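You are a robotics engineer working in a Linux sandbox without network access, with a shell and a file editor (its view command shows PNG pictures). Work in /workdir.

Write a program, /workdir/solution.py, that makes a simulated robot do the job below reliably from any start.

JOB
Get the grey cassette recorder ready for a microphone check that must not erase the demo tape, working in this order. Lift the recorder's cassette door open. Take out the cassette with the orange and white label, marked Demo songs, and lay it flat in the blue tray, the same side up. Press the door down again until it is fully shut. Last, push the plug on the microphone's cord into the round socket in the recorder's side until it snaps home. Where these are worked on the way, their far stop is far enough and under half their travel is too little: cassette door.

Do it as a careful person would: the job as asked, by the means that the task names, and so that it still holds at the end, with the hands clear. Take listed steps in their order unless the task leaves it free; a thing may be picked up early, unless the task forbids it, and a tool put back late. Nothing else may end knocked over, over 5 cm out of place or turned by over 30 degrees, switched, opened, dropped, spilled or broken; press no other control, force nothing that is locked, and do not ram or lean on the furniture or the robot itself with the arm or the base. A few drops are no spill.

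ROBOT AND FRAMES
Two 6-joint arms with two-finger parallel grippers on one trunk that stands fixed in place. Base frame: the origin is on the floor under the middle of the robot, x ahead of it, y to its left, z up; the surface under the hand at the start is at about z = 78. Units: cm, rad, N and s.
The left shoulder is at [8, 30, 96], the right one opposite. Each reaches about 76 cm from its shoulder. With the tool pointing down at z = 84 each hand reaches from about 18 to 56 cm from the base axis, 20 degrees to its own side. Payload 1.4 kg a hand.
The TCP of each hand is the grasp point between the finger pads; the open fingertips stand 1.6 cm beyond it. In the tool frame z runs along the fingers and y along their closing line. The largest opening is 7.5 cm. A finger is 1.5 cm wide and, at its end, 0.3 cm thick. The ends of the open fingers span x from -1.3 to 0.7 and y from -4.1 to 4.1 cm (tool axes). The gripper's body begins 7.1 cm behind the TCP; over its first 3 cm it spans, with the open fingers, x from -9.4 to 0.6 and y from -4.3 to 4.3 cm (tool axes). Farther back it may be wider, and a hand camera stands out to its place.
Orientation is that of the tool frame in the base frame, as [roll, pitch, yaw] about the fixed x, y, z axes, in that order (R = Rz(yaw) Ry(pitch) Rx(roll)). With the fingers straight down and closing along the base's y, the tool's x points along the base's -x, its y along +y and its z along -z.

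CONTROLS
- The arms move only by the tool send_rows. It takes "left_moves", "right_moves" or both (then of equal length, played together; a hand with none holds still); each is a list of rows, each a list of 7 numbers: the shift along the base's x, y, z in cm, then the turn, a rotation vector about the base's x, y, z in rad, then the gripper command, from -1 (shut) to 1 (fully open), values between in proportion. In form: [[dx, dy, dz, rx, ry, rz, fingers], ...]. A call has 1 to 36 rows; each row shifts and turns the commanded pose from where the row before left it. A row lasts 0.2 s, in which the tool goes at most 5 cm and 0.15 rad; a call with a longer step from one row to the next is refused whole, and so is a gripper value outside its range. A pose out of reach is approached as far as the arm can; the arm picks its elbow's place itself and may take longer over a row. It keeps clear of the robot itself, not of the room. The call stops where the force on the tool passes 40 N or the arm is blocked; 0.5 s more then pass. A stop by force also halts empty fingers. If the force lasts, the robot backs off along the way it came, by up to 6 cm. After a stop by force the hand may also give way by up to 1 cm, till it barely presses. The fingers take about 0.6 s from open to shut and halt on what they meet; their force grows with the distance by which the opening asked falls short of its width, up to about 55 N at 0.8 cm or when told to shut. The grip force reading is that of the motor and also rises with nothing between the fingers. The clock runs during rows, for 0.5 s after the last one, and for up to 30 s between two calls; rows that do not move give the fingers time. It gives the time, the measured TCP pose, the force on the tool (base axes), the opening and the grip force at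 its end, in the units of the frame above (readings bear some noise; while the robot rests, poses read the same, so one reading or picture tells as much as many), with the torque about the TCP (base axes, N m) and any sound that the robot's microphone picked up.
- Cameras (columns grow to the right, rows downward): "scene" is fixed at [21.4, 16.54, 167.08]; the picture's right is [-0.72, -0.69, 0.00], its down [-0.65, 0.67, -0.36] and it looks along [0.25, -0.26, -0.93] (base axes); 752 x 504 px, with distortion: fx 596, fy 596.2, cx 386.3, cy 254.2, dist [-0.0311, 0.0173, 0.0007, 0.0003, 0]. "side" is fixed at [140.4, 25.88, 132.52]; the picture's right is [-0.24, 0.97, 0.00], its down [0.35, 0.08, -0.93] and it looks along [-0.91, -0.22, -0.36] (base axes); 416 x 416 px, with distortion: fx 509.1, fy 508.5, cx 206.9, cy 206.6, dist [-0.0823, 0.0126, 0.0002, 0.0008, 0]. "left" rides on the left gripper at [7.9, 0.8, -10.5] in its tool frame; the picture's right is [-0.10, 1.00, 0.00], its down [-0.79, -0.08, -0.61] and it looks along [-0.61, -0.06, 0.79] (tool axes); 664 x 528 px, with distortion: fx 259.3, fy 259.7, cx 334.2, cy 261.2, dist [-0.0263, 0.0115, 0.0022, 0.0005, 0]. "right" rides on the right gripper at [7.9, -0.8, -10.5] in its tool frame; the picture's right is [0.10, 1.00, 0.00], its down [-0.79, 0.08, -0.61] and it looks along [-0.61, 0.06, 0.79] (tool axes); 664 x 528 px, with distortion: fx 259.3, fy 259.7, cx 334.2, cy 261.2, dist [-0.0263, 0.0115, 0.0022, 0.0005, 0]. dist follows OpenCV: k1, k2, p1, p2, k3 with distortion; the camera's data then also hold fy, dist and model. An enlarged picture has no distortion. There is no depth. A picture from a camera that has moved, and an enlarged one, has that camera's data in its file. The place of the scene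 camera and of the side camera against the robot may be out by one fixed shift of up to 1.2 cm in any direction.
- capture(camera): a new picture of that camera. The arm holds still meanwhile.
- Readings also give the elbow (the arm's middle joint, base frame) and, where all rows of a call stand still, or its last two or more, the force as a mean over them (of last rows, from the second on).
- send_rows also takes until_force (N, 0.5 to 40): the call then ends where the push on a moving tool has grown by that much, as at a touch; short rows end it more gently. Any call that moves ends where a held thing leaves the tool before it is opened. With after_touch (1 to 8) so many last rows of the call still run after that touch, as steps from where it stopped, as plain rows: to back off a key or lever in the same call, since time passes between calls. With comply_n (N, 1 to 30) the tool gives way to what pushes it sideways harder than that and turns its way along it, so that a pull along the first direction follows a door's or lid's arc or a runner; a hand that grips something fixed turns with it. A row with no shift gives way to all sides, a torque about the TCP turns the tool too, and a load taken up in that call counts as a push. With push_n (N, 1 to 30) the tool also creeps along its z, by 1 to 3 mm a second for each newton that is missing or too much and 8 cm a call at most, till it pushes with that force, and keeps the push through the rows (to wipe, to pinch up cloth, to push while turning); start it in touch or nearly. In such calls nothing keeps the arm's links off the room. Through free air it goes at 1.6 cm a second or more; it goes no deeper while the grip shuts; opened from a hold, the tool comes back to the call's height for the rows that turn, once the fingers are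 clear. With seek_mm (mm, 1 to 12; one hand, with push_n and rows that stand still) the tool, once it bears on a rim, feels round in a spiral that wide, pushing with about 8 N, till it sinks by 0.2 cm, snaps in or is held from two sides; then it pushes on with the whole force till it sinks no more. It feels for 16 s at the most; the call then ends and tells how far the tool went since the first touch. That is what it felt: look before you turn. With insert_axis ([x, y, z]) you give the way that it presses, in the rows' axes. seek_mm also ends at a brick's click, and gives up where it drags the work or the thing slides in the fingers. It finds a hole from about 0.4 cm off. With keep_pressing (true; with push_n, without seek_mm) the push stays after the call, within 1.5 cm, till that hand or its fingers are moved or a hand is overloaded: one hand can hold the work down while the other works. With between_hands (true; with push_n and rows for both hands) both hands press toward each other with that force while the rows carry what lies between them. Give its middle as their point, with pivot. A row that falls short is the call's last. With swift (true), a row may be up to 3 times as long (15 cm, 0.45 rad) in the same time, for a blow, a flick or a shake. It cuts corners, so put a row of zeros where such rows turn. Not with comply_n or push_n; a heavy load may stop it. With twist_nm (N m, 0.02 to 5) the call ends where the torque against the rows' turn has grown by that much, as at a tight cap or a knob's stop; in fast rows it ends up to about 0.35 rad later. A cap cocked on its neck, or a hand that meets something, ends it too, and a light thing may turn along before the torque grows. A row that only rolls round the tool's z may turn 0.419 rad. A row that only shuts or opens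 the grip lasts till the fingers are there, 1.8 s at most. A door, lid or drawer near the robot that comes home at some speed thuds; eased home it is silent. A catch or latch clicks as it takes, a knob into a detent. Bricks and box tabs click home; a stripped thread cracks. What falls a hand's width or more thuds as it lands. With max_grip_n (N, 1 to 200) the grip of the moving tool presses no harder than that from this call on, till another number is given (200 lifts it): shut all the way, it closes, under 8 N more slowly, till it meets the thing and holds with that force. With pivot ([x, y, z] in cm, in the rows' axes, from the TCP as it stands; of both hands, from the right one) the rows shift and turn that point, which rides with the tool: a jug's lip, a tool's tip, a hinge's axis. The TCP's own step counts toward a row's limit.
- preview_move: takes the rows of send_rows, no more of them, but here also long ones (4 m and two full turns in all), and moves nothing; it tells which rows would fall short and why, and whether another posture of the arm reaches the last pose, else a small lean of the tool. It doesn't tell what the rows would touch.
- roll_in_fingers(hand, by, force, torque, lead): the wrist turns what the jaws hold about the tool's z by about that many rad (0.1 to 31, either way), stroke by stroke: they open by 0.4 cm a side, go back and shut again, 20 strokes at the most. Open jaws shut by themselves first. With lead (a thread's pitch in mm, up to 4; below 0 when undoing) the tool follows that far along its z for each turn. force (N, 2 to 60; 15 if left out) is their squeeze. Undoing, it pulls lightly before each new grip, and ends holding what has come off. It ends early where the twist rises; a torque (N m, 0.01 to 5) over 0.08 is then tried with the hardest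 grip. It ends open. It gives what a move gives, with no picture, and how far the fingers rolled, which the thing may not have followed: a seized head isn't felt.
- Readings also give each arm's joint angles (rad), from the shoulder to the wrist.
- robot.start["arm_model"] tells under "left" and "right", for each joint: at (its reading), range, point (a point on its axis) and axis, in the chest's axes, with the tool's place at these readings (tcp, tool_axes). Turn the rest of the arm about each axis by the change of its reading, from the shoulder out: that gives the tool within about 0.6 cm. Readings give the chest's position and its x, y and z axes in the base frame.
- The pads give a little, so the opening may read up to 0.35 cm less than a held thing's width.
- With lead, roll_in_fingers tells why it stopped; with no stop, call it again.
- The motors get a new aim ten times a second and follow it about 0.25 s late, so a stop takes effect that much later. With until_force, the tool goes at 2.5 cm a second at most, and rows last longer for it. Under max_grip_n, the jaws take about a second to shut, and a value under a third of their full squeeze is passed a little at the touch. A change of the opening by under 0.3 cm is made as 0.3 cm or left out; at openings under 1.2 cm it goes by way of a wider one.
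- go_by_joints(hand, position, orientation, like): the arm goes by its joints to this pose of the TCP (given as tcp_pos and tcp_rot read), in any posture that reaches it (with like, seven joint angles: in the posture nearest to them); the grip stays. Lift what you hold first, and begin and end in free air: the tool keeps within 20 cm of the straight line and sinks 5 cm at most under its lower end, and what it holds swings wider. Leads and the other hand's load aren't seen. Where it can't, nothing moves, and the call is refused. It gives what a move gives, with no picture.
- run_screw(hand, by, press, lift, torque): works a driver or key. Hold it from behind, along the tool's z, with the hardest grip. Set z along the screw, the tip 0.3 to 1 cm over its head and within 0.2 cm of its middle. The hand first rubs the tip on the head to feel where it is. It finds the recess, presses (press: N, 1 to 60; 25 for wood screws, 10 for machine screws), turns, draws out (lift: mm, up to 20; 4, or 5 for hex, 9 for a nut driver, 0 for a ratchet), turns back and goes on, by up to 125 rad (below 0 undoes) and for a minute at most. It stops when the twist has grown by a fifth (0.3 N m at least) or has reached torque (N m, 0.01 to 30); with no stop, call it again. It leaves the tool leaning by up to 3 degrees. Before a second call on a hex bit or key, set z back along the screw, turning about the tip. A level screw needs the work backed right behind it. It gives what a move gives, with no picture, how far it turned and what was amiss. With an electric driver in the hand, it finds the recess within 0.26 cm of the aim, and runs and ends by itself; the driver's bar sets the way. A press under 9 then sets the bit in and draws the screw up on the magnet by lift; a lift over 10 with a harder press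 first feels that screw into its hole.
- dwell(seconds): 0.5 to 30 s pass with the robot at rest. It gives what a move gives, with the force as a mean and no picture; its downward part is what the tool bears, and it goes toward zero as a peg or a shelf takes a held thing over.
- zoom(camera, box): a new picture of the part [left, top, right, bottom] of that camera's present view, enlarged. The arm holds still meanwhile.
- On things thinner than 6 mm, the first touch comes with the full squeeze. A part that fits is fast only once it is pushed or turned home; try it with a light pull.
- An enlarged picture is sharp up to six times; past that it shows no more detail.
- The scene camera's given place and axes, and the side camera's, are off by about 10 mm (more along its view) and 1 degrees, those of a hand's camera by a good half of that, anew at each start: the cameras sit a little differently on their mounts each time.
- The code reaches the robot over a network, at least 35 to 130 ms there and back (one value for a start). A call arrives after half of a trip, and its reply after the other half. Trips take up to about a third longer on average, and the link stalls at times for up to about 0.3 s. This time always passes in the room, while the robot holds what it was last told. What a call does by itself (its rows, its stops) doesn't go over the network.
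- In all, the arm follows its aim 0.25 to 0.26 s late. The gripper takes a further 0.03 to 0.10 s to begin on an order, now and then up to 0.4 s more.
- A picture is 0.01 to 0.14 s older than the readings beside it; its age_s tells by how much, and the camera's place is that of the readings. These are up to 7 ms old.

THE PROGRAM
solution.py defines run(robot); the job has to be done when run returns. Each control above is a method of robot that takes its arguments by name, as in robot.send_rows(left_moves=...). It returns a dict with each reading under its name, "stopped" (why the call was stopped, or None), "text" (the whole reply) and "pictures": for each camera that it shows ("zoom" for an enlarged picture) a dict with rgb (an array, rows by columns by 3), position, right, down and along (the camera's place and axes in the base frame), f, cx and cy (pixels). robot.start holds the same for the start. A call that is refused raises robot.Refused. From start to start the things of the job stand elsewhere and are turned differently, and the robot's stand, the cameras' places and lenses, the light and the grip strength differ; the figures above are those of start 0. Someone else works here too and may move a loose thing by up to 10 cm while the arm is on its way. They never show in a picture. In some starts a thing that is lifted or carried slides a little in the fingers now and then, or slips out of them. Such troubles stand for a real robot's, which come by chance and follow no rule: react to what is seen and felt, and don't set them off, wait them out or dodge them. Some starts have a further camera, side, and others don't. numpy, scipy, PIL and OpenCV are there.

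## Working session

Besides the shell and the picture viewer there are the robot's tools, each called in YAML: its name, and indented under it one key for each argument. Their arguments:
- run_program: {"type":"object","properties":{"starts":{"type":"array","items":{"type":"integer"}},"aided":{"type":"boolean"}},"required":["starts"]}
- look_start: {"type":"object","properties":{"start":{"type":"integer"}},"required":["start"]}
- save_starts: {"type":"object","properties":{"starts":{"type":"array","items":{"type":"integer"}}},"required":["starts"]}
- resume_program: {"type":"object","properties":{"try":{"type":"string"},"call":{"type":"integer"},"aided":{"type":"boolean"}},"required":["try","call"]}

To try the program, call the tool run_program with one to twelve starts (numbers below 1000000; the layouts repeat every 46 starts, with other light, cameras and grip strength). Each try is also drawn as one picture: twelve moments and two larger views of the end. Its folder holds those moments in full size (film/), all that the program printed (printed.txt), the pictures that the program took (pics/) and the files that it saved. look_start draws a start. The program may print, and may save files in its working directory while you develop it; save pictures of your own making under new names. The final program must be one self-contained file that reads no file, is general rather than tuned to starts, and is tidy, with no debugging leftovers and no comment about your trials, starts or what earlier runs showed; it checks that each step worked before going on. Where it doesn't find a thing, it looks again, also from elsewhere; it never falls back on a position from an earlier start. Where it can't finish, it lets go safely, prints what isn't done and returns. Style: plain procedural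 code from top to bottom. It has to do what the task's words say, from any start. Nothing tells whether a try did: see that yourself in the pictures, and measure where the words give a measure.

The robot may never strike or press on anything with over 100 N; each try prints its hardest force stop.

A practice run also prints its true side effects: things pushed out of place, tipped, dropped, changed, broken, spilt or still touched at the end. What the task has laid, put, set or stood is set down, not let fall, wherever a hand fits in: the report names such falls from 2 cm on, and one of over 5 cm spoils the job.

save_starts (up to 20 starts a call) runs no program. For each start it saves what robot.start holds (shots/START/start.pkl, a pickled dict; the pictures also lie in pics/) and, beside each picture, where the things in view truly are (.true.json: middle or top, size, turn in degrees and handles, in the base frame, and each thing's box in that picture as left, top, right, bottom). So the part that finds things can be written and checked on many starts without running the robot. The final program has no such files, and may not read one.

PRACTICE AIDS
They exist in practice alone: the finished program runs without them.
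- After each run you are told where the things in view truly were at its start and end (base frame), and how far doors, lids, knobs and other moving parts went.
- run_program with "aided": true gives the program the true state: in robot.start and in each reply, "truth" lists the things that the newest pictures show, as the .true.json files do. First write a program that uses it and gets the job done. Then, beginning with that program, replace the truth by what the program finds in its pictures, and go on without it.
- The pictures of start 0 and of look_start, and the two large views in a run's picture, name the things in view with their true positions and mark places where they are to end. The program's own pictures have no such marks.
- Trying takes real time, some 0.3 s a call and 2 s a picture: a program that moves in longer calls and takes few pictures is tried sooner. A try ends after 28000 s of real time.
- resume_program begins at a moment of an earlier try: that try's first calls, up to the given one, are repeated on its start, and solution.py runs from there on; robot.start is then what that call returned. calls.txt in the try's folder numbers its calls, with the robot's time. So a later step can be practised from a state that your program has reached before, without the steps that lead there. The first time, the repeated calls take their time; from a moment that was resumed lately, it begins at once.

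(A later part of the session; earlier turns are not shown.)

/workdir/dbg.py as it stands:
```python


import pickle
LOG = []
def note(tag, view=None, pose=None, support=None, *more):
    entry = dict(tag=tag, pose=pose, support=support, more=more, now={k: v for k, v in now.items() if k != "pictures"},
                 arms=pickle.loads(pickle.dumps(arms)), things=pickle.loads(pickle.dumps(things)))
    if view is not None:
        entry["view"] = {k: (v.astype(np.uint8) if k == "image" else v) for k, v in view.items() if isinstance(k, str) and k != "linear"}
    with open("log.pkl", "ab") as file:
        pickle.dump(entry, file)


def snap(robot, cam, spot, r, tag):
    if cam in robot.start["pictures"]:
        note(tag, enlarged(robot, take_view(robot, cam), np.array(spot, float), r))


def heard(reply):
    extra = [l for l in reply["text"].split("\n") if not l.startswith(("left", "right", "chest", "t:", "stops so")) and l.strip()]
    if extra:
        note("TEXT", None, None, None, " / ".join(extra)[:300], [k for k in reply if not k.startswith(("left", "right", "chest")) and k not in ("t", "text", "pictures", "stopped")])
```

```bash
cd /workdir; python3 sm.py 020 -s
```

```text
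020_start1 |3:find |6:clear right40 |21:open door98 |38:lay right15 tray[-0.  -0.   0.2] |56:shut 58:click door0 |64:plug press7N 89:snap[-16   7  13] 
     fingers=0.8(0) recorder@s=0.68(2) look=0.42(52) cassette@s=0.11(7) cassette=0.78(9) cassette near=0.76(13) cassette held=0.7(17) tray@s=0.87(39) tray=0.74(48) tray near=0.67(50) plug@s=0.69(65) plug=0.71(67) plug near=0.62(68) socket=0.34(82) pin=0.31(83) plug home=0.35(92)
020_start2 |3:find |6:clear left15 |19:open door98 |36:lay right15 tray[0.  0.1 0.2] |54:shut 56:click door0 |62:plug press6N 86:snap[-20   6  15] 
     fingers=0.75(0) recorder@s=0.67(2) look=0.47(5) cassette@s=0.8(7) cassette=0.81(18) cassette near=0.79(42) cassette held=0.7(15) tray@s=0.89(37) tray=0.61(46) tray near=0.68(48) plug@s=0.58(63) plug=0.72(65) plug near=0.62(66) socket=0.41(80) pin=0.36(81) plug home=0.38(90)
020_start3 |3:find |6:clear right50 |19:open door100 |36:lay right15 tray[0.  0.1 0.2] |54:shut 56:click door0 |62:plug press6N 87:snap[-14   7  10] 
     fingers=0.83(0) recorder@s=0.73(2) look=0.13(50) cassette@s=0.84(7) cassette=0.75(18) cassette near=0.75(42) cassette held=0.62(15) tray@s=0.85(37) tray=0.68(46) tray near=0.68(48) plug@s=0.48(63) plug=0.61(65) plug near=0.56(68) socket=0.42(80) pin=0.32(81) plug home=0.33(90)
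020_start4 |3:find |6:clear left40 |19:open door101 |36:lay right20 tray[-0.   0.3  0.1] |54:shut 56:click door0 |62:plug press5N 84:snap[-16   8  13] 
     fingers=0.85(0) recorder@s=0.7(2) look=0.47(50) cassette@s=0.87(7) cassette=0.7(18) cassette near=0.74(42) cassette held=0.7(15) tray@s=0.88(37) tray=0.79(46) tray near=0.71(48) plug@s=0.65(63) plug=0.71(65) plug near=0.63(66) socket=0.38(78) pin=0.4(79) plug home=0.33(87)
020_start5 |3:find |6:clear left35 |21:open door0 |31:open door0 |41:open door98 |58:lay right25 |67:lay right20 tray[-0.1 -0.2  0.1] |85:shut 87:click door0 |93:plug press6N 118:snap[-19   8  10] 
     fingers=0.85(1) recorder@s=0.68(2) look=0.49(5) cassette@s=0.17(7) cassette=0.67(12) cassette near=0.64(13) cassette held=0.71(17) tray@s=0.86(59) tray=0.76(77) tray near=0.72(79) plug@s=0.68(94) plug=0.73(96) plug near=0.61(97) socket=0.37(111) pin=0.32(112) plug home=0.32(121)
020_start6 |3:find |6:clear left40 |19:open door99 |36:lay right15 tray[ 0.2 -0.   0.1] |54:shut 56:click door0 |62:plug press6N 86:snap[-17   8  14] 
     fingers=0.83(0) recorder@s=0.73(2) look=0.48(50) cassette@s=0.88(7) cassette=0.71(18) cassette near=0.74(42) cassette held=0.65(14) tray@s=0.85(37) tray=0.63(46) tray near=0.7(48) plug@s=0.68(63) plug=0.72(65) plug near=0.6(66) socket=0.38(79) pin=0.3(80) plug home=0.35(89)
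```

```bash
cd /workdir; ls; wc -l p*.py dbg.py; cat build.sh
```

```text
ba.py
bf.py
build.sh
crop.py
dbg.py
dev.py
dump.py
e1.py
e2.py
e3.py
e4.py
e5.py
e6.py
e7.py
e_base.py
ed.py
er.py
kin.py
lg.py
mkres.py
mkset.py
mont.py
ortho.py
p0_head.py
p1_vision.py
p2_motion.py
p3_look.py
p4_job.py
pics
rc.pkl
runs
set.pkl
shots
sm.py
solution.py
start0
summ.py
t1.py
t10.py
t10b.py
t11.py
t12.py
t13.py
t14.py
t15.py
t16.py
t17.py
t18.py
t19.py
t2.py
t3.py
t4.py
t5.py
t6.py
t7.py
t8.py
t9.py
v
   73 p0_head.py
  406 p1_vision.py
  185 p2_motion.py
  172 p3_look.py
  457 p4_job.py
   22 dbg.py
 1315 total
#!/bin/bash
cd /workdir; cat p0_head.py p1_vision.py p2_motion.py p3_look.py p4_job.py dbg.py "$@" > solution.py; python3 -m pyflakes solution.py 2>/dev/null; python3 -c "import ast;ast.parse(open('solution.py').read())"
```

```bash
cd /workdir; cat p0_head.py p2_motion.py dbg.py
```

```text
"""Ready the cassette recorder for a microphone check: open its door, lay the demo
cassette in the blue tray, shut the door and plug the microphone in.

A cassette that lies on the shut door is first set aside on the desk, since it would
fall off as the door rises. Things are found by fitting outline models to the pictures,
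and the same fits tell where each hand truly is. Lengths are in cm, angles in rad.
"""
from itertools import product

import cv2
import numpy as np
from numpy import radians
from numpy.linalg import inv, norm
from scipy.spatial.transform import Rotation

DESK = 78.0
SHOULDERS = {"left": np.array([6.0, 30.0, 96.0]), "right": np.array([6.0, -30.0, 96.0])}
WORK_AREA = np.array([50.0, 0.0, DESK])     # the middle of what the two arms reach
OPENING = 7.5
TIP = (0.65, 0.0, 1.45)     # midway between the fingertips' corners on the camera's side (tool frame)

# Tints: how a part's colour differs from what surrounds it, as weights on red, green and blue.
LIGHT, DARK = (0.33, 0.33, 0.33), (-0.33, -0.33, -0.33)
RED, NOT_WOOD, BLUISH = (1.0, -1.0, 0.0), (-0.8, 0.0, 0.4), (-0.25, 0.0, 0.65)

# Models are lists of rounded boxes: middle, half size of the core, rounding radius, tint.
# A box without a tint only hides what lies behind it.
# The recorder's frame lies on the desk under its middle, with the socket towards -x.
RECORDER = [((0, 0, 2.2), (6.98, 11.9, 1.9), 0.5, NOT_WOOD),
            ((0, 0, 0.25), (9, 14, 0.3), 0, None),
            ((0, 0, 4.7), (7.14, 12.12, 0.2), 0.1, None),
            ((0, 0, 5.0), (7.22, 12.2, 0), 0, BLUISH),
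            ((-4.0, -8.25, 5.02), (2.5, 0.6, 0), 0, LIGHT),
            ((-5.1, -10.54, 5.28), (1.1, 0.92, 0.27), 0.12, RED)]
RECORDER += [((x, -10.54, 5.28), (1.1, 0.92, 0.27), 0.12, LIGHT) for x in (-1.7, 1.7, 5.1)]
RECORDER += [((0, y, 5.0), (6.0, 0.14, 0), 0, DARK) for y in (5.1, 8.1, 11.1)]
DOOR = [((0, -1.75, 5.48), (5.87, 4.28, 0.34), 0.1, DARK),
        ((0, -6.64, 5.87), (1.98, 0.52, 0.13), 0, DARK)]
HINGE, KNOB, SOCKET = (0, 2.4, 5.6), (5.2, -8.0, 6.2), (-7.68, -3.0, 2.4)
CASSETTE = [((0, 0, 0), (4.86, 3.06, 0.33), 0.12, DARK),
            ((0, 0.655, 0.46), (4.4, 2.065, 0), 0, LIGHT),
            ((0, 0.185, 0.46), (4.4, 1.095, 0), 0, RED)]
TRAY = [((0, 0, 0.7), (6.3, 4.05, 0.5), 0.2, NOT_WOOD)]

# The plug is a row of rods along x, pin ahead: from, to, radius, tint, ends that show.
PLUG = [(-1.8, 1.8, 0.6, DARK, (-1, 1)), (1.8, 4.3, 0.27, NOT_WOOD, (1,)), (-2.6, -1.8, 0.33, DARK, ())]
PLUG_REAR = [(-1.8, -0.8, 0.6, DARK, (-1,)), (-2.6, -1.8, 0.3, DARK, ())]
PIN = [(3.0, 4.3, 0.29, BLUISH, (1,))]

# One finger's outline as its camera sees it (tool frame, y from the pad), and points for each stretch.
FINGER = [(-3.15, 0.0, -2.02), (-1.65, -0.06, -0.09), (-0.41, -0.06, 1.31), (0.59, -0.04, 1.35),
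          (0.72, 0.2, 1.25), (0.77, 0.65, -1.49), (0.85, 1.52, -3.81)]
FINGER_POINTS = (8, 8, 8, 4, 14, 10)

# The hand's outermost points (tool frame), each with the room that it needs.
HAND_POINTS = [((8.7, 0, -12.7), 2.2)]
HAND_POINTS += [((x, y, z), room) for x, z, room in ((-9.4, -7.1, 1.0), (0.6, -7.1, 1.0), (-3.2, -2.0, 0.4))
                for y in (-4.3, 4.3)]

# The share of a thing's outline that a picture must show for the thing to count as seen.
SURE = {"recorder": 0.45, "cassette": 0.5, "tray": 0.45, "plug": 0.5}

UP, DOWN = np.array([0, 0, 1.0]), np.array([0, 0, -1.0])
LEANS = (0.0, -0.08, 0.08, -0.16, 0.16)     # sideways leans that gain reach when the cassette is set down

now = {}        # the latest readings
arms = {}       # for each hand: the corrections to its readings and its camera, its grip, whether it is out
things = {}     # each thing's last seen pose, the door's angle and the scene camera's correction


class Unfinished(Exception):
    """The job can't be carried on."""



# ---------------------------------------------------------------- the arms

def tool_pose(spot, heading, tilt, roll=0.0, point=TIP):
    """The tool's pose with its point on the spot, its fingers leaning by tilt towards heading."""
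    pose = frame(spot, Rotation.from_euler("ZYZ", [heading, np.pi - tilt, roll]).as_rotvec())
    return pose @ frame(-np.asarray(point, float))


def raised(pose, height):
    return frame((0, 0, height)) @ pose


def above(hand, pose, height):
    """The pose raised, and drawn back a little so that it stays in reach."""
    inward = (SHOULDERS[hand] - pose[:3, 3]) * [1, 1, 0]
    return frame(height * (UP + inward / norm(inward) * np.interp(norm(inward), (40, 55), (0, 0.35)))) @ pose


def reach_margin(hand, pose):
    """How far the arm stays from its limits at this pose, in cm of stretch or tenths of a rad."""
    wrist = apply(pose, (-4.4, 0, -16.63)) - SHOULDERS[hand]
    axes = frame(rotvec=(0, 0, -np.arctan2(wrist[1], wrist[0])))[:3, :3] @ pose[:3, :3]
    pitch, side, roll = Rotation.from_matrix(axes[:, [2, 1, 0]] * [1, 1, -1]).as_euler("YZX")
    out, up = norm(wrist[:2]) - 2 - 7.4 * np.cos(pitch), wrist[2] + 7.4 * np.sin(pitch)
    upper, fore = 26.4, 25.2
    bend = np.arccos(np.clip((out ** 2 + up ** 2 - upper ** 2 - fore ** 2) / (2 * upper * fore), -1, 1))
    lean = np.arctan2(out, up) - np.arctan2(fore * np.sin(bend), upper + fore * np.cos(bend))
    nod = pitch - lean - bend + 1.33
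    joints = 1.53 - abs(nod), 1.53 - abs(side), 2.05 - abs(roll), 2.8 - bend
    return min(upper + fore - np.hypot(out, up), 10 * min(joints))


def margin(hand, pose):
    """The arm's reach margin at a true pose and just above it; none if the hand would touch anything."""
    boxes = [((0, 0, 0), (99, 99, 1.4)), ((0, 0, 3), (7.5, 12.5, 3))]
    boxes += [((0, 3, 10), (6, 2, 5.5))] * (not door_is_shut())
    points, rooms = zip(*HAND_POINTS)
    points = apply(inv(things["recorder"]) @ pose, points)
    if any((norm((np.abs(points - middle) - half).clip(0), axis=1) < rooms).any() for middle, half in boxes):
        return -np.inf
    read = pose.copy()
    read[:3, 3] -= arms[hand]["shift"]
    read[:3, :3] = arms[hand]["turn"].T @ pose[:3, :3]
    return min(reach_margin(hand, read), reach_margin(hand, raised(read, 2.5)))


def read_pose(hand):
    return frame(now[hand + "_tcp_pos"], Rotation.from_euler("xyz", now[hand + "_tcp_rot"]).as_rotvec())


def hand_pose(hand):
    """Where the tool truly is: its reading, corrected by what its camera last saw."""
    pose = read_pose(hand)
    pose[:3, 3] += arms[hand]["shift"]
    pose[:3, :3] = arms[hand]["turn"] @ pose[:3, :3]
    return pose


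def correct_hand(hand, view, change):
    """Take in that a hand and its view truly lie displaced by change."""
    true, read = change @ hand_pose(hand), read_pose(hand)
    arms[hand].update(shift=true[:3, 3] - read[:3, 3], turn=true[:3, :3] @ read[:3, :3].T)
    view["pose"] = change @ view["pose"]


def gap(start, end):
    """The shift and the turn that lead from one pose to another."""
    return np.r_[end[:3, 3] - start[:3, 3], Rotation.from_matrix(end[:3, :3] @ start[:3, :3].T).as_rotvec()]


def play(robot, hand, steps, **options):
    rows = [[*map(float, step), arms[hand]["grip"]] for step in steps]
    for first in range(0, len(rows), 36):
        reply = robot.send_rows(**{hand + "_moves": rows[first:first + 36]}, **options)
        now.clear()
        now.update(reply)
        heard(reply)
        if now["stopped"]:
            break


def shift(robot, hand, way, pace=3.0):
    """One straight move by a shift and a turn, at pace cm a row."""
    way = np.r_[way, np.zeros(6 - len(way))]
    count = int(max(norm(way[:3]) / pace, norm(way[3:]) / 0.12)) + 1
    play(robot, hand, [way / count] * count)


def move(robot, hand, target, within=0.8, pace=3.0):
    """Go straight to a pose and make up for the joints' lag. Tells whether the tool got there."""
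    shift(robot, hand, gap(hand_pose(hand), target), pace)
    aim = hand_pose(hand)[:3, 3]
    for _ in range(8):
        rest = gap(hand_pose(hand), target)
        if now["stopped"] or norm(rest[:3]) < within and norm(rest[3:]) < 0.02 + within / 20:
            return not now["stopped"]
        unanswered = aim - hand_pose(hand)[:3, 3]
        if norm(unanswered) > 2.3:
            shift(robot, hand, -unanswered)
            break
        step = rest * min(1, 0.8 / norm(rest[:3])) * [1, 1, 1, 0.5, 0.5, 0.5]
        aim += step[:3]
        shift(robot, hand, step, pace)
    note("MISS", None, None, None, hand, gap(hand_pose(hand), target))
    return False


def snapped():
    return "snap" in str(now.get("heard"))


def creep(robot, hand, target, way, push, force=30.0):
    """Creep along a direction up to a pose, steering onto the line through it. Ends early at a snap, at that
    force, or where the tool stalls while the command runs on by push.
    Returns the distance that is left, and by how much the command has got ahead of the tool."""
    rest = gap(hand_pose(hand), target)
    left, lead = rest[:3] @ way, -rest
    unanswered = -1.2       # the joints' friction swallows this much at first
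    while left > 0.04 and unanswered < push:
        advance, before = min(0.3, left + 0.05), left
        aside = (0.6 * (rest[:3] - left * way)).clip(-0.4, 0.4)
        step = np.r_[advance * way + aside, 0.4 * rest[3:].clip(-0.05, 0.05)]
        play(robot, hand, [step])
        rest, lead = gap(hand_pose(hand), target), lead + step
        left = rest[:3] @ way
        unanswered = 0 if before - left > 0.4 * advance else unanswered + advance - (before - left)
        if push > 5 and unanswered > 1 and unanswered % 1 < 0.3: note("push", None, None, None, rest, lead + rest)
        if now["stopped"] or snapped() or -way @ now[hand + "_contact_force"] > force:
            break
    note("creep", None, None, None, rest, lead + rest)
    return left, (lead + rest) * (not now["stopped"])


def ease_off(robot, hand, lead):
    """Take back the command's lead, so that the tool stays in place but no longer presses."""
    if norm(lead[:3]) > 1:
        shift(robot, hand, -lead * (1 - 0.5 / norm(lead[:3])), pace=1.0)


def glide(robot, hand, target, way, push=1.0):
    """Creep up to a pose or a light touch. Returns the distance that is left."""
    left, lead = creep(robot, hand, target, way, push)
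    if left > 0.04:
        ease_off(robot, hand, lead)
    return left


def travel(robot, hand, target, height=13.0, within=0.8):
    """Go to a pose with the fingertips at least height above the desk on the way."""
    here = hand_pose(hand)
    stops = [above(hand, pose, DESK + height - apply(pose, TIP)[2]) for pose in (here, target)
             if apply(pose, TIP)[2] < DESK + height - 1 and norm(gap(here, target)[:2]) > 4]
    for stop in stops:
        move(robot, hand, stop, 1.5)
        if now["stopped"]:
            return False
    return move(robot, hand, target, within)


def go_home(robot, hands=tuple(SHOULDERS)):
    for hand in hands:
        if arms[hand]["out"]:
            home = tool_pose((34, 1.13 * SHOULDERS[hand][1], DESK + 14), 0, radians(10))
            travel(robot, hand, home, within=2.0)
            arms[hand]["out"] = False


def reach_out(robot, hand, target, width):
    """Bring a hand, opened to width, to a pose; the other hand makes way."""
    go_home(robot, [other for other in arms if other != hand])
    arms[hand].update(out=True, grip=2 * width / OPENING - 1)
    travel(robot, hand, target)


def set_grip(robot, hand, width, force=200):
    arms[hand]["grip"] = float(np.clip(2 * width / OPENING - 1, -1, 1))
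    play(robot, hand, np.zeros((5, 6)), max_grip_n=force)


def rise(robot, hand, height):
    start = hand_pose(hand)
    shift(robot, hand, 2.5 * UP, pace=0.5)
    move(robot, hand, above(hand, start, height), 0.7, pace=1.5)


import pickle
LOG = []
def note(tag, view=None, pose=None, support=None, *more):
    entry = dict(tag=tag, pose=pose, support=support, more=more, now={k: v for k, v in now.items() if k != "pictures"},
                 arms=pickle.loads(pickle.dumps(arms)), things=pickle.loads(pickle.dumps(things)))
    if view is not None:
        entry["view"] = {k: (v.astype(np.uint8) if k == "image" else v) for k, v in view.items() if isinstance(k, str) and k != "linear"}
    with open("log.pkl", "ab") as file:
        pickle.dump(entry, file)


def snap(robot, cam, spot, r, tag):
    if cam in robot.start["pictures"]:
        note(tag, enlarged(robot, take_view(robot, cam), np.array(spot, float), r))


def heard(reply):
    extra = [l for l in reply["text"].split("\n") if not l.startswith(("left", "right", "chest", "t:", "stops so")) and l.strip()]
    if extra:
        note("TEXT", None, None, None, " / ".join(extra)[:300], [k for k in reply if not k.startswith(("left", "right", "chest")) and k not in ("t", "text", "pictures", "stopped")])
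```

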